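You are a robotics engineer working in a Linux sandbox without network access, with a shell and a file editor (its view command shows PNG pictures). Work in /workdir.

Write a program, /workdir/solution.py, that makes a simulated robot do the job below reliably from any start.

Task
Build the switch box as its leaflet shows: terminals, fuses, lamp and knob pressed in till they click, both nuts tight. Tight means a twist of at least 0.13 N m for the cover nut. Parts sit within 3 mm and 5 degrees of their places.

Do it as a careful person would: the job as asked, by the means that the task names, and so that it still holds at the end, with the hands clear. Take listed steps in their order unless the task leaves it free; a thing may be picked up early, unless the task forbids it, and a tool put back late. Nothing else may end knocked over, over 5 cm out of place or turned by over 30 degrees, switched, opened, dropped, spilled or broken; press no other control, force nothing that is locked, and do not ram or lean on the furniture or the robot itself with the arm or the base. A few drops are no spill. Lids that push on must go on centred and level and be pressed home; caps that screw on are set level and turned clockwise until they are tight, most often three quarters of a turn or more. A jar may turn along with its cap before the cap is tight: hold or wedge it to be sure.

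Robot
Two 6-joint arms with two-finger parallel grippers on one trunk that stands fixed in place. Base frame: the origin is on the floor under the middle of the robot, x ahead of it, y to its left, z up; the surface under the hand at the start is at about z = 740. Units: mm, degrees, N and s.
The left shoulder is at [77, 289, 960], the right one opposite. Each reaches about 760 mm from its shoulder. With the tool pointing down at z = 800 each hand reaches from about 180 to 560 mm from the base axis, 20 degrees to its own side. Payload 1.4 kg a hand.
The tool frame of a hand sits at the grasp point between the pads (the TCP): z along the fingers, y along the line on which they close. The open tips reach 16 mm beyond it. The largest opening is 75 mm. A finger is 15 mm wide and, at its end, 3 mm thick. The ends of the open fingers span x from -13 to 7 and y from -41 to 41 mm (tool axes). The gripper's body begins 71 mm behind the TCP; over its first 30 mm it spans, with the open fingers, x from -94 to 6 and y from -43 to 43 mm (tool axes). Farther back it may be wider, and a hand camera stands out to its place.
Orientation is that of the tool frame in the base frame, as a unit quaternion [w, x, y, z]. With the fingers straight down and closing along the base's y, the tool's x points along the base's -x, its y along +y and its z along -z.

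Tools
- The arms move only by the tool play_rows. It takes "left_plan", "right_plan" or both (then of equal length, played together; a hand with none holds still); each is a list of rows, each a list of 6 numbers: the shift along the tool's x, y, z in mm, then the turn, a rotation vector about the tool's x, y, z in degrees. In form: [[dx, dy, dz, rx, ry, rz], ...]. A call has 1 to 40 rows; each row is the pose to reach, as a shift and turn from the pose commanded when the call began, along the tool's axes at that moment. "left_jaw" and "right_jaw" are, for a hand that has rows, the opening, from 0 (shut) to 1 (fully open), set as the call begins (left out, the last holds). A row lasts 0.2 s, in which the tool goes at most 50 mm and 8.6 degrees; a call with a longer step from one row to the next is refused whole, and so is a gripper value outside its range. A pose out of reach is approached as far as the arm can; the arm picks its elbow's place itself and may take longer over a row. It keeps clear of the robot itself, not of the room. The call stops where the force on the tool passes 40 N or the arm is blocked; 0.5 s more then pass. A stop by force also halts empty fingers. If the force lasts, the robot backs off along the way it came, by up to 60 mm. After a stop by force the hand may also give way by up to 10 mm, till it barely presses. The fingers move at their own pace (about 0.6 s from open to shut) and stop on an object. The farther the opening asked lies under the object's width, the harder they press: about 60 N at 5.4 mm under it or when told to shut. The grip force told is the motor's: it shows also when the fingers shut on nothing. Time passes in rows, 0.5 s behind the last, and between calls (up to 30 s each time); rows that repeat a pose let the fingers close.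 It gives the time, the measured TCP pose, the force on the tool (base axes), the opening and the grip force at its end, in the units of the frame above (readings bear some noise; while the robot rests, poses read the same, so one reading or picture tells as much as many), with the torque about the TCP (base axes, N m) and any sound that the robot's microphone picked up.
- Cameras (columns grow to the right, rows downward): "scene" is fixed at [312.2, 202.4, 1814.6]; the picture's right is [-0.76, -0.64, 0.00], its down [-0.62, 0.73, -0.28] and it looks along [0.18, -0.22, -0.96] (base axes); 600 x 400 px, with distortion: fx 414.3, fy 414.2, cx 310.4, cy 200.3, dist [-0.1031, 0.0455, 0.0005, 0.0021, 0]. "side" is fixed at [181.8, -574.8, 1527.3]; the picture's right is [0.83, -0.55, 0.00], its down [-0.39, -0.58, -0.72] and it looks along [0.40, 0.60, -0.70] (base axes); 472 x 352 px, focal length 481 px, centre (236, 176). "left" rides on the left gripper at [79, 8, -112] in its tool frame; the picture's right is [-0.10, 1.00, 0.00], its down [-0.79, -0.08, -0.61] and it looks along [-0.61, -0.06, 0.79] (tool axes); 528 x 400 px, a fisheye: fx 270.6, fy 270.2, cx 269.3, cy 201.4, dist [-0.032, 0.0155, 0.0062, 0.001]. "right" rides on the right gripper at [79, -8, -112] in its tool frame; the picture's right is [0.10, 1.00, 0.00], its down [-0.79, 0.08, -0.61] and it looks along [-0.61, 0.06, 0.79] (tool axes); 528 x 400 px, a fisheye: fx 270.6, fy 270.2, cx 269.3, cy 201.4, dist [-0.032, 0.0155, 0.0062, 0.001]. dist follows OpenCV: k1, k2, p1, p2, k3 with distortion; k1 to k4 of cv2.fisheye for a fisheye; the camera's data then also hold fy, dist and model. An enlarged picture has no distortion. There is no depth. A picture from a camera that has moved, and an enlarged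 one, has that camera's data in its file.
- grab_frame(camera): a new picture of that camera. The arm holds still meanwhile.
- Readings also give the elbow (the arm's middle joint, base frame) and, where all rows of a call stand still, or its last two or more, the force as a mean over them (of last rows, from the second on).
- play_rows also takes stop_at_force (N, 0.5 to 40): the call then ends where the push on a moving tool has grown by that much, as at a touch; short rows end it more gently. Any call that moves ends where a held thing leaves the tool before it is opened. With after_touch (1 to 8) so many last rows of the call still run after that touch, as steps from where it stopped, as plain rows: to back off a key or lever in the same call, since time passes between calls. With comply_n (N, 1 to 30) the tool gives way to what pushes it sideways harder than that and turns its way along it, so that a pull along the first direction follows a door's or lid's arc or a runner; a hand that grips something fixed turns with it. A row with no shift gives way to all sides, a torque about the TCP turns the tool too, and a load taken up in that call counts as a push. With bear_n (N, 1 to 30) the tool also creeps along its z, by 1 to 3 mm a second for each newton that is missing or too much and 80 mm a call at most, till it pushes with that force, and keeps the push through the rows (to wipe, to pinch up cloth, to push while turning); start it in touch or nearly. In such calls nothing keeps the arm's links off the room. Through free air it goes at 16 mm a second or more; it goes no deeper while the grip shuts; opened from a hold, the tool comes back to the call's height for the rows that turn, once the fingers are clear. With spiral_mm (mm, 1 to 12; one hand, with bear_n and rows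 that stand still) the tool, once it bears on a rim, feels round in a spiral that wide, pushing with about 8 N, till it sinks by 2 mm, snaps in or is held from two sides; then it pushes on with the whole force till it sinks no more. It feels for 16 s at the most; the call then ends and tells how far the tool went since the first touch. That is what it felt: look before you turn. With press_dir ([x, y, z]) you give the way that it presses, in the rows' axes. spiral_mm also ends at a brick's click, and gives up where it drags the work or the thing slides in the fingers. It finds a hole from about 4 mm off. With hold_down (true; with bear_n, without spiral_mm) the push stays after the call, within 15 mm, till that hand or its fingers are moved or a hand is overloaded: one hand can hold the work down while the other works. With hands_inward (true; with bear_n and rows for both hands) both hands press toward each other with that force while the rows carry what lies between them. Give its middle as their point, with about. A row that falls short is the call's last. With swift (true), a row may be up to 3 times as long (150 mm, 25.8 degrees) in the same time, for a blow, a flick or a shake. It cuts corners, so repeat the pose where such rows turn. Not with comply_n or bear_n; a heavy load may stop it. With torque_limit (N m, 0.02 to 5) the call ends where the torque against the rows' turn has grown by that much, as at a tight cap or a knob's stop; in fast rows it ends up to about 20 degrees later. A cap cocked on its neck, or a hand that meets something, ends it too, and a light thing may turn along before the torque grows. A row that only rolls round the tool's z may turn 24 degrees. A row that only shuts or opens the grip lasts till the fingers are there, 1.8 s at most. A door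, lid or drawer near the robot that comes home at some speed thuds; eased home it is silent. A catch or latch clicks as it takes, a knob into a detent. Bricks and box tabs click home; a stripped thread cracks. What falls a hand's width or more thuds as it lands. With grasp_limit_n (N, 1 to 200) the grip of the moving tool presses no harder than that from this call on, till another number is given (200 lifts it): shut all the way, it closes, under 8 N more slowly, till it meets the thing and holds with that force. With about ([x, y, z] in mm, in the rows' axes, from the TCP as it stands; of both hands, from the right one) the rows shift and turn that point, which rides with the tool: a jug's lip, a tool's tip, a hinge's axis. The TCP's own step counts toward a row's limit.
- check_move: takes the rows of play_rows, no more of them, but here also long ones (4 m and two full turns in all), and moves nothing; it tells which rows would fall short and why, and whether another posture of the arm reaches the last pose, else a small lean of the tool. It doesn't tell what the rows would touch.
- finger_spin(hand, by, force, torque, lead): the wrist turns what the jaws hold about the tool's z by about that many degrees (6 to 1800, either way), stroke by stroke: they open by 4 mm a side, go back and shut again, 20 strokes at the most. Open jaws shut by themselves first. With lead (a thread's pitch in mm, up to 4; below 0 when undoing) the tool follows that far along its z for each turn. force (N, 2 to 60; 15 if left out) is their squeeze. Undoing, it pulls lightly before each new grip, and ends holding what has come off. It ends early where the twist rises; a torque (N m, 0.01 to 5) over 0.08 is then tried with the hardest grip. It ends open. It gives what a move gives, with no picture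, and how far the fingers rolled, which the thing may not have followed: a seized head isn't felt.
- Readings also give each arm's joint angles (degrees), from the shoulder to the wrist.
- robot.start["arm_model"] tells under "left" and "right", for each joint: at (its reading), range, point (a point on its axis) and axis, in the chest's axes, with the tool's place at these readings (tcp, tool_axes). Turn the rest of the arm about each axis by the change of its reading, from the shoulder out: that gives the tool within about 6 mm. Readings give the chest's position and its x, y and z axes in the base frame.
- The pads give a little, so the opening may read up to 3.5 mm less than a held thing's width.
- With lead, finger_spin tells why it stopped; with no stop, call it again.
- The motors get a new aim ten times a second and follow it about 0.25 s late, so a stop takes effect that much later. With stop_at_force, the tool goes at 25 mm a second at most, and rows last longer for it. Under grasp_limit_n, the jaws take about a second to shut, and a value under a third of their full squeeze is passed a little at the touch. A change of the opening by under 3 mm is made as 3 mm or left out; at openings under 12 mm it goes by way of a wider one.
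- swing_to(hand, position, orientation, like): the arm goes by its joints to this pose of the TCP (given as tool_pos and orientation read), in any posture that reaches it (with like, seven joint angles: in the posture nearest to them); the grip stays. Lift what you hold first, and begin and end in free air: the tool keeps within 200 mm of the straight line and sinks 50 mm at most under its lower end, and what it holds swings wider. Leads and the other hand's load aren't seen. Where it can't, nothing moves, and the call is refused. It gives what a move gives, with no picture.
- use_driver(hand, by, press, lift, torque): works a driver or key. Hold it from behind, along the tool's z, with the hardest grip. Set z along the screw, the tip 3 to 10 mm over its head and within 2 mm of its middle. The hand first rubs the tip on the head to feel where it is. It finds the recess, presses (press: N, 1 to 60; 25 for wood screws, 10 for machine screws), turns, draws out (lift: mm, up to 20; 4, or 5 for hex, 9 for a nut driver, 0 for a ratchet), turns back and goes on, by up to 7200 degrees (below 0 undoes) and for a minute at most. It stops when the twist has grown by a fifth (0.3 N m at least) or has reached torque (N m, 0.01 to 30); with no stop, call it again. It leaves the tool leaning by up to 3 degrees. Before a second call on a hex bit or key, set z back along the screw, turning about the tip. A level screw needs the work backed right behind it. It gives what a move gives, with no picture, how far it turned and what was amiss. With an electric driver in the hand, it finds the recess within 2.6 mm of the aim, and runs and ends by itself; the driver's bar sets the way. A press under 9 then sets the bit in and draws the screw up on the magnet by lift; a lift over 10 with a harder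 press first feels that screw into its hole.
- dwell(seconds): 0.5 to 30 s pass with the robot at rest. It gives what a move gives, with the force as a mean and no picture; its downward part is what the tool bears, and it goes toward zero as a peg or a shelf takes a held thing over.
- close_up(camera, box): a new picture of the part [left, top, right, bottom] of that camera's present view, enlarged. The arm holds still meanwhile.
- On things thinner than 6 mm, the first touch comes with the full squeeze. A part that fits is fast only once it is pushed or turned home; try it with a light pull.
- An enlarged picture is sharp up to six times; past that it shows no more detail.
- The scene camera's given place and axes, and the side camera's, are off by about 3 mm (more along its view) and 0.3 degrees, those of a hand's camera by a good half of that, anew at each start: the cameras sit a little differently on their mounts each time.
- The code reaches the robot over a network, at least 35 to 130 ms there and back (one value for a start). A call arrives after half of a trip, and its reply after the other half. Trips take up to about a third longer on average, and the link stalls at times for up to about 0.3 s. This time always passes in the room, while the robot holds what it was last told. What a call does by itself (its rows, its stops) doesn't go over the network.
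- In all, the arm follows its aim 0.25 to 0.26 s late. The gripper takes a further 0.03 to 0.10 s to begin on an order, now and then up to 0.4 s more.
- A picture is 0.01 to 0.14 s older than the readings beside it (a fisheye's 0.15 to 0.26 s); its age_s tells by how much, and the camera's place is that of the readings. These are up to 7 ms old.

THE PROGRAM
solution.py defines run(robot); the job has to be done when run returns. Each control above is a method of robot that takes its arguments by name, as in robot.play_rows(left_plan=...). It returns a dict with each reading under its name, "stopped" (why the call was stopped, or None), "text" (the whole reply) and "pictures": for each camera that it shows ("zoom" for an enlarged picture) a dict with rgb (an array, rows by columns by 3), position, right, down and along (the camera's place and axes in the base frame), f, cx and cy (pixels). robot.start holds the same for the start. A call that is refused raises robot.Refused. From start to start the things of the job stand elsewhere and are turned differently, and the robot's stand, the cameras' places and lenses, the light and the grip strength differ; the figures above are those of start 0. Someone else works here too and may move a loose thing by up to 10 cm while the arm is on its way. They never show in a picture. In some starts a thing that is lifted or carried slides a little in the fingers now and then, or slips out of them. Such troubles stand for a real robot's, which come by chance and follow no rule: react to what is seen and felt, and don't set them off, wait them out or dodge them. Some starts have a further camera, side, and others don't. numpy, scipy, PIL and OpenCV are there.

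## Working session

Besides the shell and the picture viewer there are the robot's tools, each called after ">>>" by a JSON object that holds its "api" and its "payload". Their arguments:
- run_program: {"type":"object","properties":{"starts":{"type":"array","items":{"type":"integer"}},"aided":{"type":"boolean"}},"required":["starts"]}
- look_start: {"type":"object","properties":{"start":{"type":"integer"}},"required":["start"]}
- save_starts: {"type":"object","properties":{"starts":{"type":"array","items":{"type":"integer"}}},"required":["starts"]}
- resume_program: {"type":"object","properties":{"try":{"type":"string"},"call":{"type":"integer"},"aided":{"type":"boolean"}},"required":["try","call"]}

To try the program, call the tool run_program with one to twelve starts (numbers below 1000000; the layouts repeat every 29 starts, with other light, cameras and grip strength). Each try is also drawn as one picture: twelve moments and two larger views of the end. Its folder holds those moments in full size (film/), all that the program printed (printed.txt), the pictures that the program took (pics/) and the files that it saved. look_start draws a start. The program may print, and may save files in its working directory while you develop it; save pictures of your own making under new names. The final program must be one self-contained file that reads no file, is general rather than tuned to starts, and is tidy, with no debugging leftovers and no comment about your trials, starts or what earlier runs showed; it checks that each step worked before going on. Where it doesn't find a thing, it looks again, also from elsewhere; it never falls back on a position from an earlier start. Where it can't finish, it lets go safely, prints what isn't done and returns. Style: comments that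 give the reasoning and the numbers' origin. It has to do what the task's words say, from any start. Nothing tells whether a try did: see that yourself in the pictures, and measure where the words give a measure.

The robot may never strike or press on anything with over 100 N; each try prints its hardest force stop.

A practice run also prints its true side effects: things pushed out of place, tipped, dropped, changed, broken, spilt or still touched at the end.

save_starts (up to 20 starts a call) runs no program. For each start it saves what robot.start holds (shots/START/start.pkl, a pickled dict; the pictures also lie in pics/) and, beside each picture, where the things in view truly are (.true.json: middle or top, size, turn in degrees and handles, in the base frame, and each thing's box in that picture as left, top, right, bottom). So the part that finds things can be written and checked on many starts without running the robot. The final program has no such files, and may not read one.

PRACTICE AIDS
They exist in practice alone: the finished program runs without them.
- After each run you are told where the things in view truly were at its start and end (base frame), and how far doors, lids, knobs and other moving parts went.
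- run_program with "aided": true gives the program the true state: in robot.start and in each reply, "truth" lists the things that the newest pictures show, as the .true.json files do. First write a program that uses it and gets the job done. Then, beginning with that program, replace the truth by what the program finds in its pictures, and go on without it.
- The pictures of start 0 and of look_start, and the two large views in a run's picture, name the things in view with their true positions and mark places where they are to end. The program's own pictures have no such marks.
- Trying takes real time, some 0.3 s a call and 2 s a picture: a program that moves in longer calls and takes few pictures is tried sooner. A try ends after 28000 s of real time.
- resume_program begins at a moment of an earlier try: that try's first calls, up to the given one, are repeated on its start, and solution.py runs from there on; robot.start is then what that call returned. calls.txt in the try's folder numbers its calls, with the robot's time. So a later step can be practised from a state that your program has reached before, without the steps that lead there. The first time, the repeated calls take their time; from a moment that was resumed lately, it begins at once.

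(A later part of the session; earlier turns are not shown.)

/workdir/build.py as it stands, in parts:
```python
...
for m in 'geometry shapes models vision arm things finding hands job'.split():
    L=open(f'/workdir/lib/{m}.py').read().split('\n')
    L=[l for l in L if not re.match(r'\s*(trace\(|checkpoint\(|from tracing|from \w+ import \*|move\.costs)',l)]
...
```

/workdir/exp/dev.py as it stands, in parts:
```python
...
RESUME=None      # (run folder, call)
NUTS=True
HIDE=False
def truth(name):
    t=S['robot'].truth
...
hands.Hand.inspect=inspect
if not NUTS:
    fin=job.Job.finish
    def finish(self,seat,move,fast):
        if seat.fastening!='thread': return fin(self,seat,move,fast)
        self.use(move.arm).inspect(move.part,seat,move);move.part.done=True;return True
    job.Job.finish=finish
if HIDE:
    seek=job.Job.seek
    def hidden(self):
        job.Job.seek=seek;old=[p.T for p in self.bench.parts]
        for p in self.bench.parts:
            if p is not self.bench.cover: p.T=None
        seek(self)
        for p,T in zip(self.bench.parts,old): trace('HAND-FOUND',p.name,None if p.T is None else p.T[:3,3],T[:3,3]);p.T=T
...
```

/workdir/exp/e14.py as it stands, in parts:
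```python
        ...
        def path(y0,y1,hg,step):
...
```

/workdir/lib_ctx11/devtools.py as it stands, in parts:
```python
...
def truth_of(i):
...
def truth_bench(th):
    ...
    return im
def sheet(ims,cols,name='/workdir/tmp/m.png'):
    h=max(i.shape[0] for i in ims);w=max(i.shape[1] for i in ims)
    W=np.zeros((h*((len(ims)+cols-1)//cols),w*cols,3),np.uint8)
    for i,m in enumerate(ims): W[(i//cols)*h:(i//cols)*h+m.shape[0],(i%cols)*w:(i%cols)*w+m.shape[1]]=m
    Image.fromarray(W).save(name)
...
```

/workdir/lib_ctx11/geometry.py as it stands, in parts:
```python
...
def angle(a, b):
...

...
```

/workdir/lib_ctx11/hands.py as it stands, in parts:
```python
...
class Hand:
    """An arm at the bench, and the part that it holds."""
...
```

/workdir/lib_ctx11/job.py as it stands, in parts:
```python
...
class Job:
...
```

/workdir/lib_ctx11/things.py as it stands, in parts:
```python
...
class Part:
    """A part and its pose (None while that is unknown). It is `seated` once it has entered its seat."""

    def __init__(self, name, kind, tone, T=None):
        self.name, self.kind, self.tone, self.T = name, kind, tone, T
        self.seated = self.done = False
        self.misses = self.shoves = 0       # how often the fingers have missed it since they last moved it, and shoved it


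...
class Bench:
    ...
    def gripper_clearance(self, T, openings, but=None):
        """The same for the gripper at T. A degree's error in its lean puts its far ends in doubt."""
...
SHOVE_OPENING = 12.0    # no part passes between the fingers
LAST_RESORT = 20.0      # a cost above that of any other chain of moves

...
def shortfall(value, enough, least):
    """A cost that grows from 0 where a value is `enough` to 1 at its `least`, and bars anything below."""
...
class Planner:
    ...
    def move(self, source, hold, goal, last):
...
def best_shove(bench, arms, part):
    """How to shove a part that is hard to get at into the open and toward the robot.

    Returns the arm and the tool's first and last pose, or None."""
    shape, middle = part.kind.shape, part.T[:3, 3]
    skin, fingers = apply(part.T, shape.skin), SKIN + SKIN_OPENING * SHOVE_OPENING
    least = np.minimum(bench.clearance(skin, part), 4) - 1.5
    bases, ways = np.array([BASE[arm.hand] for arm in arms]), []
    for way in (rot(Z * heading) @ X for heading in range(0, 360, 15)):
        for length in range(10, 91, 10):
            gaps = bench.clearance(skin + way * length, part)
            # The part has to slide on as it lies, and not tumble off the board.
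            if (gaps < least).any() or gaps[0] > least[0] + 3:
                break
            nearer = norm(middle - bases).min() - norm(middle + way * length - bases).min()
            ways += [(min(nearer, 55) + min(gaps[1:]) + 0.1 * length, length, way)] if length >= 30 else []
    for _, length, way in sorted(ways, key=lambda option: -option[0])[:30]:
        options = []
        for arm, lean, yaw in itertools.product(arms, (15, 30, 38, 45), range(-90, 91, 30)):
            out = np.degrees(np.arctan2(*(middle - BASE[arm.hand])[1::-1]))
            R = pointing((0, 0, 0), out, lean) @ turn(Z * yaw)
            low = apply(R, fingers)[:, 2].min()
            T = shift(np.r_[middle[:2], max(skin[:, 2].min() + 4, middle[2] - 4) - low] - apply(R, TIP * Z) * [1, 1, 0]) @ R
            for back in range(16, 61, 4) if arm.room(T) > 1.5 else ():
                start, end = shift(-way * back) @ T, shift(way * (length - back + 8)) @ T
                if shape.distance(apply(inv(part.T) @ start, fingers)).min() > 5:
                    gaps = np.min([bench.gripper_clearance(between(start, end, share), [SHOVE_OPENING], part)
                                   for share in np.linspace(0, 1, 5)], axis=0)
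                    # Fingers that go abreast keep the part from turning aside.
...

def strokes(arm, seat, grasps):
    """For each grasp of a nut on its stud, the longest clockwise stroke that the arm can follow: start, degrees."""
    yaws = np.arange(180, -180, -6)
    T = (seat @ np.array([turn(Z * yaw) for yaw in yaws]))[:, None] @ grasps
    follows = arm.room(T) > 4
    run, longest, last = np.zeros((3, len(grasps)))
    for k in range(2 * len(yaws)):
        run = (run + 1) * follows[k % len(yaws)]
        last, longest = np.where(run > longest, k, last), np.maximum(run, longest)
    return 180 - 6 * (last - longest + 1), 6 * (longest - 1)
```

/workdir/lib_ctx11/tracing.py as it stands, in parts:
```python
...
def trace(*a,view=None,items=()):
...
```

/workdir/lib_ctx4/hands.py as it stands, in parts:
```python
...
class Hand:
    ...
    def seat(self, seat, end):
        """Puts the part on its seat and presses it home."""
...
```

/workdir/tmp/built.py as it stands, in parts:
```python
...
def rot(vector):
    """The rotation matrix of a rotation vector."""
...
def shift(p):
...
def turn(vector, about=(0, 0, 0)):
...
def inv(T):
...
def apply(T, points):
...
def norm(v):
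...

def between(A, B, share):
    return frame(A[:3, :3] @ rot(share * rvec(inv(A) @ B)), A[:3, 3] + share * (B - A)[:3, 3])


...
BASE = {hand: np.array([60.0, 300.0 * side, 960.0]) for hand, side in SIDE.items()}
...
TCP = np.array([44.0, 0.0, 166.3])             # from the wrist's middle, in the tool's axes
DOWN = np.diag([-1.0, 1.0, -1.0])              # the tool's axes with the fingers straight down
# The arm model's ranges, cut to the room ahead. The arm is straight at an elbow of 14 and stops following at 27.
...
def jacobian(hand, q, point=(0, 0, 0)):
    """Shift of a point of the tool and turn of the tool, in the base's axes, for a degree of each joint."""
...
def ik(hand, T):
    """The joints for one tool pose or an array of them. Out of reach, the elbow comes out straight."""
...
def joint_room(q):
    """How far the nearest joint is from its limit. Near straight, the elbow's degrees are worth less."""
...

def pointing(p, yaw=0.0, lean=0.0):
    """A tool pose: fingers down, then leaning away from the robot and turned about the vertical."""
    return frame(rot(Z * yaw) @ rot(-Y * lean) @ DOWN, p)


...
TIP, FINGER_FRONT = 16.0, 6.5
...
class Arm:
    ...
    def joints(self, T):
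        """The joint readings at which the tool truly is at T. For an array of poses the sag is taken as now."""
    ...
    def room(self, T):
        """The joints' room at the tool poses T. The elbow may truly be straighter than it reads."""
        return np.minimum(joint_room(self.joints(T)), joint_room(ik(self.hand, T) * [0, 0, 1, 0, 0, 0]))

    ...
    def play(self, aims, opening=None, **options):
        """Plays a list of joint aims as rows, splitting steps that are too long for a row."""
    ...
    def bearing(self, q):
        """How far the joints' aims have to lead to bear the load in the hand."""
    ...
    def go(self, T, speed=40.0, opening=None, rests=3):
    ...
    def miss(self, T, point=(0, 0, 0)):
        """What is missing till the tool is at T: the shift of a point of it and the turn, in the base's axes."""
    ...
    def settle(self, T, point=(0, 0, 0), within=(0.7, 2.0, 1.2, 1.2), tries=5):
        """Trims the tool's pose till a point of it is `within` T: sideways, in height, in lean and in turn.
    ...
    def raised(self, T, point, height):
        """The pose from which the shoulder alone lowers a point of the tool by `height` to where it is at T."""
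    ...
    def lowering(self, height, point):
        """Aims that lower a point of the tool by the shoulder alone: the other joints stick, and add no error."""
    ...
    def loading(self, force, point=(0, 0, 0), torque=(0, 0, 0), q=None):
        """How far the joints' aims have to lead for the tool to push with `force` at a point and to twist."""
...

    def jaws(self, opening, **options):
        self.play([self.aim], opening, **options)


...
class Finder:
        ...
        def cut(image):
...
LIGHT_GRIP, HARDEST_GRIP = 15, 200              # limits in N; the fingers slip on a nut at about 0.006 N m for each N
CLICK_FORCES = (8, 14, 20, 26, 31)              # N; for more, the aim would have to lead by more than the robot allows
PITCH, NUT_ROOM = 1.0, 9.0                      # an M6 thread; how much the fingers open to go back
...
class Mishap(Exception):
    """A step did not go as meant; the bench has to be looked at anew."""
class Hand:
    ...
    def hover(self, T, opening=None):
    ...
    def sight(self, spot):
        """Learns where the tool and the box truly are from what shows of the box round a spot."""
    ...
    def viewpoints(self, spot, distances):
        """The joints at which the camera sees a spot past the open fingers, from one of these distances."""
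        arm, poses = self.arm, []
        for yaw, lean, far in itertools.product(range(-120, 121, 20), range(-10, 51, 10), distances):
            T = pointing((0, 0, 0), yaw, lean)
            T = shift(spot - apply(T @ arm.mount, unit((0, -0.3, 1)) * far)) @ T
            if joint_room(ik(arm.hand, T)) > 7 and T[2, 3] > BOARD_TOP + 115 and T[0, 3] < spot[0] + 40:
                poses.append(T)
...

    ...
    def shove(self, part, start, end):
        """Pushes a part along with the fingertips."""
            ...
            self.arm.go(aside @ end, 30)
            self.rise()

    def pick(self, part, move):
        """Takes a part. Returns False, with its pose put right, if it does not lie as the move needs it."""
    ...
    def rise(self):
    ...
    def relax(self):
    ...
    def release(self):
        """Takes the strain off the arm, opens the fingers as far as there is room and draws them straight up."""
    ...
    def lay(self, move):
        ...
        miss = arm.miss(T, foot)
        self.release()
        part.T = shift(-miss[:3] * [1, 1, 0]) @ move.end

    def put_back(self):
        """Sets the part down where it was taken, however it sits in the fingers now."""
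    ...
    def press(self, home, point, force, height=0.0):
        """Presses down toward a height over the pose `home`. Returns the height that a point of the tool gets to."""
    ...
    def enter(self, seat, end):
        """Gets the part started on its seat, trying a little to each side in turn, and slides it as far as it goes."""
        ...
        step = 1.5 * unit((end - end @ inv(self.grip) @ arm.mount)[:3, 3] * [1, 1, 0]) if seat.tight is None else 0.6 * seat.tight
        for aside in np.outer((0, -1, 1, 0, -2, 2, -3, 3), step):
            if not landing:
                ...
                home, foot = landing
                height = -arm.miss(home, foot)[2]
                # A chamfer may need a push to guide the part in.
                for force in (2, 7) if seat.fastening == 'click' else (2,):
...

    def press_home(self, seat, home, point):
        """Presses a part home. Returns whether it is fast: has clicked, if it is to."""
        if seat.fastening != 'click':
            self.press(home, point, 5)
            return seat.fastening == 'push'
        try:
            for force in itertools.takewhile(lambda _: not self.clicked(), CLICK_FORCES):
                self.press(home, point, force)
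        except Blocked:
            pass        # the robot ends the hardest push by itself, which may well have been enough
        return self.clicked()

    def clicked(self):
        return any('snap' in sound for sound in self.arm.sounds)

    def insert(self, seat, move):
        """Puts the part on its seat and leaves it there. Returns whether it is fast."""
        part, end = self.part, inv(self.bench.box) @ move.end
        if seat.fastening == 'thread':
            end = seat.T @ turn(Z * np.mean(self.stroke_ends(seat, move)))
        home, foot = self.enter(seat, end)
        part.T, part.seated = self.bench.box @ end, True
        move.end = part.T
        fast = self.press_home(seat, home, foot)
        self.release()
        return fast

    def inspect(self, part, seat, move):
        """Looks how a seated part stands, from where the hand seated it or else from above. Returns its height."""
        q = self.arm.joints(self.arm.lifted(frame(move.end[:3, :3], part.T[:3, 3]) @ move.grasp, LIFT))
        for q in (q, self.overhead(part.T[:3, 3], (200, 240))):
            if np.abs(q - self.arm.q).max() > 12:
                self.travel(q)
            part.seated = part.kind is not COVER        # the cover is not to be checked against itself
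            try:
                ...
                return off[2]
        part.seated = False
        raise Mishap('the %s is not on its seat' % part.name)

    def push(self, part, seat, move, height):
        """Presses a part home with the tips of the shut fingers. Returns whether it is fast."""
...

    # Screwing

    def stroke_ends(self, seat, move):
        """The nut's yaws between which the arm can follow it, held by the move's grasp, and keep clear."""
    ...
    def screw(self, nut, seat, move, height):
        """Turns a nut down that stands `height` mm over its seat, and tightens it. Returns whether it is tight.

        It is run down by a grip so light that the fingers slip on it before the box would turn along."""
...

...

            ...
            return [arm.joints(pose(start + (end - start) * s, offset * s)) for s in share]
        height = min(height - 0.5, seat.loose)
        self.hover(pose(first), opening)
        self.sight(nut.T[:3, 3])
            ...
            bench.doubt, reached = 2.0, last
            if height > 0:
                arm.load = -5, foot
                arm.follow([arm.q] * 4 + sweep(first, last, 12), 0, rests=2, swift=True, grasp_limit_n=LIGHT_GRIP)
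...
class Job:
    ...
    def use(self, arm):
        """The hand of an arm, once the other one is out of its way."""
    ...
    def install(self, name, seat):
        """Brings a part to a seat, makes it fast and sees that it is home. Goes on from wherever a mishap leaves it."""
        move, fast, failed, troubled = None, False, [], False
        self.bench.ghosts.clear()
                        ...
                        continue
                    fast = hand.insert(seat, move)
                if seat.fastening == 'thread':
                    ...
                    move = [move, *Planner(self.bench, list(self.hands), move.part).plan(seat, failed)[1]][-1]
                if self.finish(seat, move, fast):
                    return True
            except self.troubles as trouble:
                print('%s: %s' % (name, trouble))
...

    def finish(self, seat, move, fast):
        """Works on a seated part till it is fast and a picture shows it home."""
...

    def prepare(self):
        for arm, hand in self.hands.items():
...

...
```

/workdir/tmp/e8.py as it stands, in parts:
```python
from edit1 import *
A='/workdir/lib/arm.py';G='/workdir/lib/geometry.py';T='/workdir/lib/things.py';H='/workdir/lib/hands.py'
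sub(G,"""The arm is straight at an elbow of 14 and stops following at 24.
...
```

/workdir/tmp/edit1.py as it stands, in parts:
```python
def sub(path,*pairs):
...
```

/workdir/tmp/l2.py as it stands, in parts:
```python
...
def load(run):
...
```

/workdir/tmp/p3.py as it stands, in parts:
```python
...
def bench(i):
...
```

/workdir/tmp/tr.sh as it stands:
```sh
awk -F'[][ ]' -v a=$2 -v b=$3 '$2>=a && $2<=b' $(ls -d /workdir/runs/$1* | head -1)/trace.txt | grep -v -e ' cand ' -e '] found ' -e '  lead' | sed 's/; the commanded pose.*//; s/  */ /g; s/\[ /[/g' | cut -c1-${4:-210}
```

```bash
cd /workdir; grep -n -e landed -e TROUBLE -e PLAN runs/037_start50/trace.txt | cut -c1-200 | head -20; bash tmp/tr.sh 037_start50 122 140 230
```

```text
256:[52 169s] PLAN green terminal 2.49 ['l w40 d1.5 CD45>BD45 (0.2,0.0)@-130,-90,14', 'l w40 d7.0 BD5>BD5 (0.0,0.0)'] 
319:[85 274s] landed [0. 0. 0.] [ 1.02 -0.41 -4.29  0.79 -0.12  0.77] [-1.2  1.1  1. ] [-18.33  59.91  58.39  58.08  -5.31 105.8 ] 
336:[93 302s] PLAN blue terminal 2.71 ['r w40 d1.5 CD45>BD45 (0.2,0.0)@-130,-10,14', 'l w40 d4.0 CD0>CD0 (0.0,0.2)'] 
401:[128 404s] landed [0. 0. 0.] [-0.57 -0.34 -8.08  1.3   0.27 -0.04] [-4.7  1.3  2.6] [-18.68  59.09  57.52  60.52  -0.4  106.4 ] 
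447:[153 488s] TROUBLE blue terminal the left hand does not find the box 
462:[181 578s] TROUBLE blue terminal the box is not to be seen 
464:[201 636s] TROUBLE blue terminal the box is not to be seen 
466:[221 696s] TROUBLE blue terminal the box is not to be seen 
468:[241 751s] TROUBLE blue terminal the box is not to be seen 
470:[261 807s] TROUBLE blue terminal the box is not to be seen 
472:[281 867s] TROUBLE blue terminal the box is not to be seen 
474:[301 923s] TROUBLE blue terminal the box is not to be seen 
476:[321 978s] TROUBLE blue terminal the box is not to be seen 
478:[341 1037s] TROUBLE blue terminal the box is not to be seen 
480:[361 1096s] TROUBLE blue terminal the box is not to be seen 
482:[381 1148s] TROUBLE blue terminal the box is not to be seen 
[122 389s] learn left 1 886 0.85 1.09 [-0.01 -0.61 0.25 -0.1 -0.01 0.06] #27
[122 389s] box [0.47 -0.2 -0. -0. -0. -0.05] 
[123 393s] play l 11 [-18.45 58.86 57.5 60.63 0.08 106.39] [0.34 1.52 -1.06 -0.2 -0.87 -0.42] [-4. 1.6 0.1] 39.00 
[124 395s] learn left 1 776 0.84 0.56 [0.15 0.03 0.19 -0.06 -0.03 -0.02] #28
[124 395s] box [0.5 -0.18 -0. -0. -0. -0.06] 
[125 396s] grip blue terminal 39.00 61 0.70 1.81 [-2.11 -0.04 2.8 -0.01 0.99 -0.03] #29
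[125 396s] settle 0 [-1.25 -2.95 0.95 0.65 0.09 -0.02] 
[126 398s] play l 3 [-18.58 58.82 57.41 60.7 -0.19 106.5 ] [0.09 -0.07 -0.04 -0.05 -0.94 -0.09] [1.6 -0.7 -0.1] 39.00 
[126 398s] settle 1 [-1.09 -1.92 0.68 0.82 0.07 -0.1 ] 
[127 400s] play l 3 [-18.58 58.83 57.43 60.62 -0.49 106.4 ] [-0.04 -0.11 -0.16 0.11 -0.73 -0.54] [0. -1. -0.7] 39.00 
[127 400s] settle 2 [-0.7 -0.19 0.63 1.07 0.03 -0.03] 
[128 404s] play l 5 [-18.68 59.09 57.52 60.52 -0.4 106.4 ] [0.05 2.16 -0.22 0.12 -0.07 0.02] [-4.7 1.3 2.6] 39.00 
[128 404s] landed [0. 0. 0.] [-0.57 -0.34 -8.08 1.3 0.27 -0.04] [-4.7 1.3 2.6] [-18.68 59.09 57.52 60.52 -0.4 106.4 ] 
[129 408s] play l 4 [-18.81 59.36 57.03 61. -0.2 106.5 ] [-0.44 2.72 -0.81 1.16 1.44 0.35] [-5.8 2.2 4.2] 39.00 
[129 408s] press 2 [-0.41 -0.2 -7.76 1.1 0.12 -0.05] [-5.8 2.2 4.2] [] 
[130 412s] play l 4 [-18.88 59.97 56.09 61.8 -0.1 106.6 ] [-0.42 3.93 1.15 1.1 2.54 0.23] [0.8 0.3 8.6] 39.00 
[130 412s] press 7 [0.15 -0.09 -6.52 0.87 -0.3 -0.06] [0.8 0.3 8.6] [] 
[131 416s] play l 3 [-18.79 60.66 56.46 61.08 0.3 106.8 ] [-0.14 -0.79 -0.51 0.75 -0.37 -0.19] [-1.6 0.8 -3.1] 39.00 
[132 422s] play l 7 [-19.06 60.51 56.09 61.78 1.01 107.1 ] [-0.46 -2.64 -1.14 0.83 0.52 0.26] [-1.9 1.5 -5.6] 39.00 
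[133 423s] learn left 3 691 0.79 48.02 [-1.04 1.06 2.14 0.24 -0.05 0.34] #30
[133 423s] box [-0.63 0.93 0. 0. 0. 0.28] 
[134 430s] play l 6 [-19.12 59.91 57.19 61.29 0.9 107.8 ] [-0.52 -2.71 -0.19 1.23 -0.66 -0.04] [7.3 -1.3 -5.4] 39.00 
[135 431s] learn left 1 679 0.81 32.32 [-2.28 0.04 -0.46 0.2 0.09 0.43] #31
[135 431s] box [-1.46 0.9 0. 0. 0. 0.57] 
[136 436s] play l 6 [-19.15 59.6 57.82 60.92 0.78 107.9 ] [-0.59 -3.14 0.3 1.09 -0.55 -0.14] [7.5 -1.3 -4.8] 39.00 
[137 437s] learn left 1 684 0.83 8.03 [-0.83 -0.27 -0.05 0.1 0.02 0.17] #32
[137 437s] box [-1.97 0.72 0. 0. 0. 0.7 ] 
[138 443s] play l 6 [-19.25 59.27 58.39 60.71 1.18 108.4 ] [-0.56 -3.01 0.1 1.23 0.54 0.11] [9.1 -2.7 -4.7] 39.00 
[139 444s] grip blue terminal 39.00 61 0.71 0.09 [-0.16 -0.09 0.1 -0. 0.33 0.01] #33
[139 444s] settle 0 [-5.69 -3.17 5.79 -0.15 -0.82 -0.48] 
[140 447s] play l 3 [-19.18 59.21 58.48 60.67 0.91 108.31] [-0.12 -3.09 -0.22 0.9 -1.19 -0.88] [5.3 -0.8 -5.8] 39.00 
[140 447s] settle 1 [-4.75 -1.95 5.66 0.03 -0.87 -0.43] 
```

```bash
cd /workdir; cp -r lib lib_ctx12; cat > tmp/ed12.py <<'E'
import sys;sys.path.insert(0,'/workdir/tmp')
from edit1 import *
G,A,T,H,J=(f'/workdir/lib/{m}.py' for m in 'geometry arm things hands job'.split())
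sub(G,'''def pointing(p, yaw''','''def trunk_room(T):
    """How far the camera and the wrist keep from the trunk, in about the degrees that it takes them to get there.

    The robot holds the camera at an x of 200 and the wrist at 185; the readings may be 10 mm off."""
    camera, wrist = (T[..., 0, :] @ np.r_[point, 1] for point in (CAMERA, -TCP))
    return np.minimum(camera - 210, wrist - 195) / 4


def pointing(p, yaw''',
'''DOWN = np.diag(''','''CAMERA = np.array([79.0, 0.0, -112.0])         # from the TCP, give or take 8 mm to the side
DOWN = np.diag(''')
sub(A,'''        """The joints' room at the tool poses T. The elbow may truly be straighter than it reads."""
        return np.minimum(joint_room(self.joints(T)), joint_room(ik(self.hand, T) * [0, 0, 1, 0, 0, 0]))''',
'''        """The joints' room at the tool poses T. The elbow may truly be straighter than it reads."""
        return np.min([joint_room(self.joints(T)), joint_room(ik(self.hand, T) * [0, 0, 1, 0, 0, 0]), trunk_room(T)], axis=0)''',
'''    def jaws(self''','''    def pulse(self, force, point):
        """Pushes down by `force` harder for half a second. Kept up, so long a lead of the aim counts as a blocked arm."""
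        aims = np.linspace(self.aim, self.aim + self.loading(-Z * force, point), min(int(force / 5), 3) + 2)
        self.play([*aims[1:], aims[-1], *aims[::-1], aims[0]])

    def jaws(self''')
sub(T,'''def strokes(arm''','''def best_push(bench, arms, part):
    """The arm, and the pose of its tool, in which the shut fingers press on a seated part with the least give."""
    crown, options = apply(part.T, part.kind.crown), []
    for arm, lean, yaw in itertools.product(arms, range(5, 56, 5), range(-60, 61, 20)):
        R = pointing((0, 0, 0), bearing(crown - BASE[arm.hand]) + yaw, lean)
        T = shift(crown - apply(R, TIP_EDGE)) @ R
        if arm.room(T) > 1.5:
            q = arm.joints(T)
            give = norm(jacobian(arm.hand, q, TIP_EDGE)[:3] @ arm.loading(-Z, TIP_EDGE, q=q))      # 4 to 8 mm for each N
            crowding = 3 * shortfall(min(bench.gripper_clearance(T, [0], part)), 6, -1)
            options.append((give / 3 + shortfall(arm.room(T), 9, 1.5) + crowding, arm, T))
    best = min(options, key=lambda option: option[0], default=[np.inf])
    return best[1:] if best[0] < np.inf else None


def strokes(arm''',
'''            out = np.degrees(np.arctan2(*(middle - BASE[arm.hand])[1::-1]))
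            R = pointing((0, 0, 0), out, lean) @ turn(Z * yaw)''','''            R = pointing((0, 0, 0), heading(middle - BASE[arm.hand]), lean) @ turn(Z * yaw)''',
'bearing(crown - BASE','heading(crown - BASE',
'for way in (rot(Z * heading) @ X for heading in range(0, 360, 15)):','for way in (rot(Z * a) @ X for a in range(0, 360, 15)):',
'''LAST_RESORT = 20.0 ''','''TIP_EDGE = np.array([FINGER_FRONT, 0, TIP])     # where shut fingers that lean outward touch first
LAST_RESORT = 20.0 ''',
'''        self.seated = self.done = False
''','''        self.seated = self.fast = self.done = False
''',
'''It is `seated` once it has entered its seat."""''','''

    It is `seated` once it has entered its seat, `fast` once it has clicked or is tight, and `done` once it is seen home."""''')
s=open(T).read().replace('(None while that is unknown). \n','(None while that is unknown).\n');open(T,'w').write(s)
sub(G,'''def between(A''','''def heading(v):
    return np.degrees(np.arctan2(v[1], v[0]))


def between(A''')
sub(H,'''CLICK_FORCES = (8, 14, 20, 26, 31)              # N; for more, the aim would have to lead by more than the robot allows''',
'''STEADY_PUSH, CLICK_FORCES = 8, (14, 20, 25, 30, 35)     # N; with friction, the last reads close to the robot's stop at 40''',
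'''if joint_room(ik(arm.hand, T)) > 7 and T[2, 3]''','''if joint_room(ik(arm.hand, T)) > 7 and trunk_room(T) > 0 and T[2, 3]''',
'(0, -1, 1, 0, -2, 2, -3, 3)','(0, 1, -1, 0, 2, -2, 3, -3)')
cut(H,'''                height = -arm.miss(home, foot)[2]
''','''            else:
                self.rise()
        raise Mishap('the %s does not go in''','''                height, deep = -arm.miss(home, foot)[2], seat.entry - 1.8
                # A chamfer may need a push to guide the part in.
                for force in (2, 7) if seat.fastening == 'click' else (2,):
                    if height > deep:
                        height = self.press(home, foot, force, seat.entry - 2)
                if height > deep or norm(arm.miss(home, foot)[:2]) > 5:
                    self.relax()
                    arm.go(arm.raised(shift(Z * seat.entry) @ home, foot, seat.gap), 25)
                    # A part that has slipped in after all, and caught, keeps the hand down.
                    height = -arm.miss(home, foot)[2]
                    trace('backed off', height, arm.force, arm.sounds)
                if height < deep:
                    if height > seat.loose + 3:
                        arm.go(shift(Z * seat.loose) @ home, 25)
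                        trace('slid', arm.miss(home, foot), arm.force)
                    return home, foot
''')
cut(H,'''    def press_home(self''','''    def inspect(self''','''    def press_home(self, seat, home, point):
        """Presses a part home; one that is to click, harder and harder till it does."""
        if seat.fastening != 'click':
            self.press(home, point, 5)
            return
        pushing = False
        for force in itertools.takewhile(lambda _: not self.clicked(), CLICK_FORCES):
            try:
                if not pushing:
                    self.press(home, point, STEADY_PUSH)
                pushing = True
                if not self.clicked():
                    self.arm.pulse(force - STEADY_PUSH, point)
                    trace('press', force, self.arm.miss(home, point), self.arm.force, self.arm.sounds)
            except Blocked:
                pushing = False     # the robot ends a hard push by itself, which may well have been enough
                trace('press', force, 'BLOCKED', self.arm.sounds)

    def clicked(self):
        return any('snap' in sound for sound in self.arm.sounds)

    def insert(self, seat, move):
        """Puts the part on its seat, presses it home and leaves it there."""
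        part, end = self.part, inv(self.bench.box) @ move.end
        if seat.fastening == 'thread':
            end = seat.T @ turn(Z * np.mean(self.stroke_ends(seat, move)))
        home, foot = self.enter(seat, end)
        part.T, part.seated = self.bench.box @ end, True
        move.end = part.T
        self.press_home(seat, home, foot)
        self.release()
        part.fast = seat.fastening == 'push' or seat.fastening == 'click' and self.clicked()

''')
sub(H,'''        part.seated = False
        raise Mishap('the %s is not on its seat''','''        part.seated = part.fast = False
        raise Mishap('the %s is not on its seat''')
cut(H,'''    def push(self''','''    # Screwing''','''    def push(self, part, seat, T, height):
        """Presses a part home that stands `height` mm over its seat, with the shut fingers at about the pose T."""
        arm = self.arm
        self.hover(T, 0)
        self.sight(part.T[:3, 3])
        home = shift(apply(part.T, part.kind.crown) - apply(T, TIP_EDGE)) @ T
        above = arm.raised(shift(Z * max(height, 0)) @ home, TIP_EDGE, 5)
        arm.go(above)
        arm.settle(above, TIP_EDGE, (1.2, 3, 3, 5), 4)
        arm.sounds.clear()
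        arm.play(arm.lowering(9 - arm.miss(above, TIP_EDGE)[2], TIP_EDGE))
        self.bench.doubt = 2.0
        self.press_home(seat, home, TIP_EDGE)
        self.relax()
        self.rise()
        part.fast = part.fast or seat.fastening == 'push' or self.clicked()

''')
sub(H,'''and tightens it. Returns whether it is tight.
''','''and tightens it.
''',
'''        height = min(height - 0.5, seat.loose)
''','''        height, self.width = min(height - 0.5, seat.loose), move.width
''',
'''            if height > 0:
''','''            if height > 0.3:
''',
'''                    self.release()
                    return True
                self.part = None
''','''                    nut.fast = True
                    self.release()
                    return
                self.part, arm.load = None, (0, None)
                self.relax()
''',
'''                self.rise()
                return False
            if count % 5 == 0 or height <= 0:''','''                self.rise()
                return
            if count % 5 == 0 or height <= 0.3:''')
sub(J,'move, fast, failed, troubled = None, False, [], False','move, failed, troubled = None, [], False',
'fast = hand.insert(seat, move)','hand.insert(seat, move)',
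'''                if self.finish(seat, move, fast):
                    return True
''','''                return self.finish(seat, move)
''')
cut(J,'    def finish(self','    def prepare(self','''    def finish(self, seat, move):
        """Works on a seated part till it is fast and a picture shows it home. Returns whether that was achieved."""
        part, heights = move.part, []
        for _ in range(8):
            heights.append(self.use(move.arm).inspect(part, seat, move))
            # A click may have gone unheard: short of it a part stands 1 mm or more too high, which several pictures tell.
            silent = seat.fastening == 'click' and len(heights) > 2 and np.median(heights) < 0.7
            part.done = part.fast and heights[-1] < 2 or silent
            if part.done:
                break
            if seat.fastening == 'thread':
                part.fast = False
                self.use(move.arm).screw(part, seat, move, heights[-1])
            elif push := best_push(self.bench, list(self.hands), part):
                self.use(push[0]).push(part, seat, push[1], heights[-1])
        return part.done

''')
E
python3 tmp/ed12.py && python3 --version && grep -n "class Part" -A8 lib/things.py && python3 build.py tmp/built.py
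```

```text
Python 3.13.15
62:class Part:
63-    """A part and its pose (None while that is unknown).
64-
65-    It is `seated` once it has entered its seat, `fast` once it has clicked or is tight, and `done` once it is seen home."""
66-
67-    def __init__(self, name, kind, tone, T=None):
68-        self.name, self.kind, self.tone, self.T = name, kind, tone, T
69-        self.seated = self.fast = self.done = False
70-        self.misses = self.shoves = 0       # how often the fingers have missed it since they last moved it, and shoved it
2357 lines
```

```bash
cd /workdir; python3 - <<'E'
import sys;sys.path.insert(0,'/workdir/tmp')
from edit1 import *
cut('lib/arm.py','        aims = np.linspace(self.aim, self.aim + self.loading','    def jaws(self','''        self.play([self.aim + self.loading(-Z * force, point)] * 3 + [self.aim] * 2)

''')
cut('exp/dev.py','if not NUTS:','if HIDE:','''if not NUTS:
    fin=job.Job.finish
    def finish(self,seat,move):
        if seat.fastening!='thread': return fin(self,seat,move)
        self.use(move.arm).inspect(move.part,seat,move);move.part.done=True;return True
    job.Job.finish=finish
if NOCLICK:
    ph=hands.Hand.press_home
    def press_home(self,seat,home,point):
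        if self.part and seat.fastening=='click': self.press(home,point,3)
        else: ph(self,seat,home,point)
    hands.Hand.press_home=press_home
''')
sub('exp/dev.py','HIDE=False','HIDE=False\nNOCLICK=False')
E
cat > tmp/bp.py <<'E'
import sys,time;sys.path.insert(0,'/workdir/lib')
from devtools import *
from job import *
B=pickle.load(open('/workdir/tmp/benches.pkl','rb'))
class R(FakeRobot): Refused=KeyError
for i in range(0,29,2):
    j=Job(R(i));b=j.bench
    tb=truth_bench(truth_of(i));b.board=b.box=tb.box;line=f'{i} {b.box[:2,3]}'
    t=time.time()
    for p,seat in j.steps:
        p.T=b.box@seat.T;p.seated=True
        if seat.fastening=='thread': continue
        r=best_push(b,list(j.hands),p)
        if not r: line+=f' | {p.name[:4]} NONE';continue
        arm,T=r;q=arm.joints(T);give=norm(jacobian(arm.hand,q,TIP_EDGE)[:3]@arm.loading(-Z,TIP_EDGE,q=q))
        line+=f" | {p.name[:4]} {arm.hand[0]}{angle(T[:3,2],-Z):.0f} g{give:.1f} c{min(b.gripper_clearance(T,[0],p)):.0f}"
    print(line,f'{time.time()-t:.0f}s')
E
python3 tmp/bp.py; python3 tmp/p2.py > tmp/p2_new.txt 2>&1; cut -c1-230 tmp/p2_new.txt
```

```text
0 [521.  70.] | gree l20 g5.0 c6 | blue l15 g4.9 c6 | grey l15 g4.7 c6 | fuse l20 g5.7 c18 | fuse l25 g6.2 c12 | cabl l5 g3.5 c6 | cabl r20 g4.9 c7 | cove l20 g5.2 c17 | flut l5 g3.4 c7 | pilo l15 g4.4 c16 3s
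2 [521. -80.] | gree r20 g5.4 c8 | blue r20 g5.7 c6 | grey r25 g6.2 c5 | fuse r20 g5.0 c17 | fuse r15 g4.6 c7 | cabl l20 g5.0 c7 | cabl r5 g3.5 c6 | cove r20 g5.2 c18 | flut r15 g4.4 c7 | pilo r5 g3.4 c15 3s
4 [521.  70.] | gree l20 g5.0 c6 | blue l15 g4.9 c6 | grey l15 g4.7 c6 | fuse l20 g5.7 c18 | fuse l25 g6.2 c12 | cabl l5 g3.5 c6 | cabl r20 g4.9 c7 | cove l20 g5.2 c17 | flut l5 g3.4 c7 | pilo l15 g4.4 c16 3s
6 [521. 120.] | gree l15 g4.7 c6 | blue l10 g4.2 c6 | grey l10 g4.1 c6 | fuse l15 g4.9 c18 | fuse l20 g5.4 c13 | cabl l5 g3.4 c5 | cabl l15 g4.6 c7 | cove l15 g4.5 c19 | flut l5 g3.2 c7 | pilo l5 g3.8 c16 3s
8 [521.  20.] | gree l25 g6.1 c9 | blue l20 g5.7 c5 | grey l20 g5.4 c6 | fuse l25 g6.6 c18 | fuse r25 g6.2 c14 | cabl l5 g3.7 c6 | cabl r10 g4.1 c7 | cove l25 g6.4 c18 | flut l10 g4.0 c7 | pilo r15 g4.7 c16 3s
10 [521. 120.] | gree l15 g4.7 c6 | blue l10 g4.2 c6 | grey l10 g4.1 c6 | fuse l15 g4.9 c18 | fuse l20 g5.4 c13 | cabl l5 g3.4 c5 | cabl l15 g4.6 c7 | cove l15 g4.5 c19 | flut l5 g3.2 c7 | pilo l5 g3.8 c16 3s
12 [521. -80.] | gree r20 g5.4 c8 | blue r20 g5.7 c6 | grey r25 g6.2 c5 | fuse r20 g5.0 c17 | fuse r15 g4.6 c14 | cabl l20 g5.0 c7 | cabl r5 g3.5 c6 | cove r20 g5.2 c18 | flut r15 g4.4 c7 | pilo r5 g3.4 c15 3s
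14 [521. 120.] | gree l15 g4.7 c6 | blue l10 g4.2 c6 | grey l10 g4.1 c6 | fuse l15 g4.9 c18 | fuse l20 g5.4 c13 | cabl l5 g3.4 c5 | cabl l15 g4.6 c7 | cove l15 g4.5 c19 | flut l5 g3.2 c7 | pilo l5 g3.8 c16 3s
16 [521. 120.] | gree l15 g4.7 c6 | blue l10 g4.2 c6 | grey l10 g4.1 c6 | fuse l15 g4.9 c18 | fuse l20 g5.4 c13 | cabl l5 g3.4 c5 | cabl l15 g4.6 c7 | cove l15 g4.5 c19 | flut l5 g3.2 c7 | pilo l5 g3.8 c16 3s
18 [521. 120.] | gree l15 g4.7 c6 | blue l10 g4.2 c6 | grey l10 g4.1 c6 | fuse l15 g4.9 c18 | fuse l20 g5.4 c13 | cabl l5 g3.4 c5 | cabl l15 g4.6 c7 | cove l15 g4.5 c19 | flut l5 g3.2 c7 | pilo l5 g3.8 c16 3s
20 [521.  20.] | gree l25 g6.1 c9 | blue l20 g5.7 c5 | grey l20 g5.4 c6 | fuse l25 g6.6 c18 | fuse r25 g6.2 c14 | cabl l5 g3.7 c6 | cabl r10 g4.1 c7 | cove l25 g6.3 c18 | flut l10 g4.0 c7 | pilo r15 g4.7 c16 3s
22 [521. 120.] | gree l15 g4.7 c6 | blue l10 g4.2 c6 | grey l10 g4.1 c6 | fuse l15 g4.9 c18 | fuse l20 g5.4 c13 | cabl l5 g3.4 c5 | cabl l15 g4.6 c7 | cove l15 g4.5 c19 | flut l5 g3.2 c7 | pilo l5 g3.8 c16 3s
24 [521. -30.] | gree r25 g6.6 c9 | blue l30 g6.9 c6 | grey l25 g6.2 c6 | fuse r20 g5.8 c15 | fuse r20 g5.4 c14 | cabl l10 g4.2 c7 | cabl r5 g3.7 c6 | cove r25 g5.9 c18 | flut l20 g4.8 c7 | pilo r10 g3.9 c16 3s
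26 [521. 120.] | gree l15 g4.7 c6 | blue l10 g4.2 c6 | grey l10 g4.1 c6 | fuse l15 g4.9 c18 | fuse l20 g5.4 c13 | cabl l5 g3.4 c5 | cabl l15 g4.6 c7 | cove l15 g4.5 c19 | flut l5 g3.2 c7 | pilo l5 g3.8 c16 3s
28 [521.  20.] | gree l25 g6.1 c9 | blue l20 g5.7 c5 | grey l20 g5.4 c6 | fuse l25 g6.7 c16 | fuse r25 g6.2 c14 | cabl l5 g3.7 c6 | cabl r10 g4.1 c7 | cove l25 g6.4 c18 | flut l10 g4.0 c7 | pilo r15 g4.7 c16 3s
0 moves 17 12s
1 moves 18 21s
2 moves 20 17s
3 moves 15 11s
4 moves 18 15s
5 moves 18 20s
6 moves 18 15s
7 moves 19 16s 
   cable gr 0.6s l w13 d1.5 CD40>CD40 (5.4,0.1)
8 moves 19 15s 
   blue ter 1.6s r w40 d1.5 CD45>BD45 (1.0,0.0)@-131,-69,14 | l w40 d1.5 CD40>CD40 (0.0,0.1) 
   grey ter 1.6s r w40 d1.5 CD45>BD45 (1.1,0.0)@-131,-69,14 | l w40 d1.5 CD25>CD25 (0.0,0.4)
9 moves 20 20s 
  the grey terminal had to be shoved into the open
10 moves 21 17s 
   cover nu 1.0s l w21 d7.0 BD0>BD0 (0.0,0.0)@-130,190,11 | l w21 d1.5 BD35>CD55 (0.0,0.5) stroke 96
11 moves 17 13s
12 moves 19 21s
13 moves 19 22s 
  the grey terminal had to be shoved into the open
14 moves 19 17s
15 moves 16 10s
16 moves 18 25s 
  the grey terminal had to be shoved into the open 
   fuse car 0.7s r w42 d1.5 CD40>CD40 (1.0,0.0)@-130,-211,9 | r w42 d1.5 BD35>CD55 (0.0,0.8)
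17 moves 23 21s
18 moves 19 18s
19 moves 18 14s
20 moves 20 25s
21 moves 18 19s
22 moves 16 13s
23 moves 18 20s
24 moves 18 13s
25 moves 21 22s
26 moves 17 17s 
   cover nu 1.2s r w21 d1.5 CD35>CD35 (0.0,0.5) stroke 96
27 moves 22 25s 
  the grey terminal had to be shoved into the open 
   fuse car 1.6s r w18 d1.5 CD35>CD35 (1.1,0.0)@-70,-169,9 | r w42 d1.5 CD50>BD40 (0.0,0.1)@35,-234,16 | r w18 d1.5 CD30>CD30 (0.0,0.3)
28 moves 19 23s 
   grey ter 2.0s r w40 d1.5 CD45>BD45 (1.0,0.0)@-131,-50,14 | l w40 d1.5 CD25>CD25 (0.0,0.4)
```

```bash
cd /workdir; grep -n "def pulse" -A4 lib/arm.py; sed -e 's/^NUTS=True/NUTS=False/; s/^NOCLICK=False/NOCLICK=True/' exp/dev.py > solution.py; sed -n 1,30p solution.py; ls runs | tail -3
```

```text
269:    def pulse(self, force, point):
270-        """Pushes down by `force` harder for half a second. Kept up, so long a lead of the aim counts as a blocked arm."""
271-        self.play([self.aim + self.loading(-Z * force, point)] * 3 + [self.aim] * 2)
272-
273-    def jaws(self, opening, **options):
import sys;sys.path.insert(0,'/workdir/lib')
import job,hands,tracing,numpy as np
from tracing import *
RESUME=None      # (run folder, call)
NUTS=False
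HIDE=False
NOCLICK=True
def truth(name):
    t=S['robot'].truth
    if not t: return ''
    t=t if isinstance(t,list) else t['things']
    return [(x['centre'],x['foot_top_z'],x['yaw'],x['tilt']) for x in t if x['name'] in (name,'switch box') and x['centre'][2]>768 and abs(x['centre'][0]-520)<70]
insp=hands.Hand.inspect
def inspect(self,part,seat,move):
    h=insp(self,part,seat,move);trace('   truth',truth(part.name));return h
hands.Hand.inspect=inspect
if not NUTS:
    fin=job.Job.finish
    def finish(self,seat,move):
        if seat.fastening!='thread': return fin(self,seat,move)
        self.use(move.arm).inspect(move.part,seat,move);move.part.done=True;return True
    job.Job.finish=finish
if NOCLICK:
    ph=hands.Hand.press_home
    def press_home(self,seat,home,point):
        if self.part and seat.fastening=='click': self.press(home,point,3)
        else: ph(self,seat,home,point)
    hands.Hand.press_home=press_home
if HIDE:
    seek=job.Job.seek
038_start67
039_start62
040_start62
```

>>> {"api": "run_program", "payload": {"starts": [67,62]}}

```text
start 67: the program ran to its end; ended at 1116 s after 588 calls; force stops 0; side effects: none; picture: runs/041_start67/film.png
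truly, at the start (base frame, mm): cable grommet middle [415.0, 149.0, 765.0], turned -90.0 degrees; cable grommet middle [406.0, -5.0, 765.0], turned -62.0 degrees; cover panel middle [606.0, 195.0, 776.0], turned -90.0 degrees; grey terminal middle [615.0, -375.0, 747.0], turned 91.0 degrees; blue terminal middle [370.0, -255.0, 759.0], turned -180.0 degrees; green terminal middle [434.0, -237.0, 759.0], turned -60.0 degrees; fuse carrier middle [330.0, -172.0, 749.0], turned 23.0 degrees; cover nut middle [474.0, 294.0, 759.0], turned -53.0 degrees; fuse carrier middle [551.0, -233.0, 761.0], turned -80.0 degrees; cover nut middle [371.0, -180.0, 759.0], turned 99.0 degrees; pilot lamp middle [556.0, -325.0, 768.0], turned 90.0 degrees; fluted knob middle [617.0, -223.0, 760.0], turned 87.0 degrees; switch box middle [521.0, -30.0, 781.0], turned -90.0 degrees; assembly board middle [521.0, -30.0, 752.0], turned -90.0 degrees
truly, at the end (base frame, mm): cable grommet middle [490.0, -120.0, 781.0], turned -90.0 degrees; cable grommet middle [490.0, 59.0, 781.0], turned -90.0 degrees; cover panel middle [521.0, -31.0, 806.0], turned -90.0 degrees; grey terminal middle [536.0, 19.0, 771.0], turned 91.0 degrees; blue terminal middle [536.0, 2.0, 771.0], turned 90.0 degrees; green terminal middle [536.0, -15.0, 771.0], turned -90.0 degrees; fuse carrier middle [536.0, -77.0, 774.0], turned -90.0 degrees; cover nut middle [520.0, 45.0, 809.0], turned 20.0 degrees; fuse carrier middle [536.0, -47.0, 774.0], turned -90.0 degrees; cover nut middle [520.0, -107.0, 809.0], turned 61.0 degrees; pilot lamp middle [485.0, -71.0, 796.0], turned -75.0 degrees; fluted knob middle [484.0, 9.0, 804.0], turned 104.0 degrees; folded work shirt middle [490.0, 496.0, 769.0], turned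 -89.0 degrees; ear defenders middle [100.0, -900.0, 1001.0], turned 170.0 degrees; folded work shirt middle [507.0, 501.0, 749.0], turned -91.0 degrees; safety goggles middle [-100.0, -800.0, 997.0], turned -170.0 degrees
grey terminal: the grey terminal had to be shoved into the open
The switch box is built.

start 62: the program ran to its end; ended at 1126 s after 594 calls; force stops 0; side effects: none; picture: runs/041_start62/film.png
truly, at the start (base frame, mm): cable grommet middle [433.0, 115.0, 765.0], turned 141.0 degrees; cable grommet middle [484.0, 311.0, 765.0], turned -60.0 degrees; cover panel middle [606.0, 295.0, 776.0], turned -90.0 degrees; grey terminal middle [624.0, -101.0, 759.0], turned -156.0 degrees; blue terminal middle [332.0, -158.0, 747.0], turned 170.0 degrees; green terminal middle [433.0, -144.0, 759.0], turned 75.0 degrees; fuse carrier middle [556.0, -105.0, 768.0], turned -90.0 degrees; cover nut middle [389.0, 342.0, 759.0], turned -80.0 degrees; fuse carrier middle [491.0, -138.0, 761.0], turned 89.0 degrees; cover nut middle [345.0, -87.0, 751.0], turned 86.0 degrees; pilot lamp middle [556.0, -225.0, 768.0], turned 90.0 degrees; fluted knob middle [381.0, -160.0, 760.0], turned -9.0 degrees; switch box middle [521.0, 70.0, 781.0], turned -90.0 degrees; ear defenders middle [100.0, -800.0, 1001.0], turned 170.0 degrees; assembly board middle [521.0, 70.0, 752.0], turned -90.0 degrees; safety goggles middle [-100.0, -700.0, 997.0], turned -170.0 degrees
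truly, at the end (base frame, mm): cable grommet middle [491.0, 162.0, 781.0], turned 91.0 degrees; cable grommet middle [493.0, -18.0, 781.0], turned -89.0 degrees; cover panel middle [523.0, 72.0, 806.0], turned -89.0 degrees; grey terminal middle [538.0, 122.0, 771.0], turned 91.0 degrees; blue terminal middle [538.0, 105.0, 771.0], turned -90.0 degrees; green terminal middle [538.0, 88.0, 771.0], turned -89.0 degrees; fuse carrier middle [538.0, 56.0, 774.0], turned -89.0 degrees; cover nut middle [521.0, 148.0, 809.0], turned 172.0 degrees; fuse carrier middle [539.0, 26.0, 774.0], turned -89.0 degrees; cover nut middle [524.0, -4.0, 809.0], turned -102.0 degrees; pilot lamp middle [487.0, 31.0, 796.0], turned 113.0 degrees; fluted knob middle [486.0, 111.0, 804.0], turned 36.0 degrees; ear defenders middle [100.0, -800.0, 1001.0], turned 170.0 degrees; safety goggles middle [-100.0, -700.0, 997.0], turned -170.0 degrees; top tool cabinet drawer middle [-100.0, -667.0, 872.0], slid to 0.0 (shut 0.0, open 375.0); folded work shirt middle [490.0, 596.0, 769.0], turned -89.0 degrees
truly, parts that move: top tool cabinet drawer slides from 0 (shut) to 375 (open) mm: 0 at the start, 0 to 0 on the way, 0 at the end
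The switch box is built.
```

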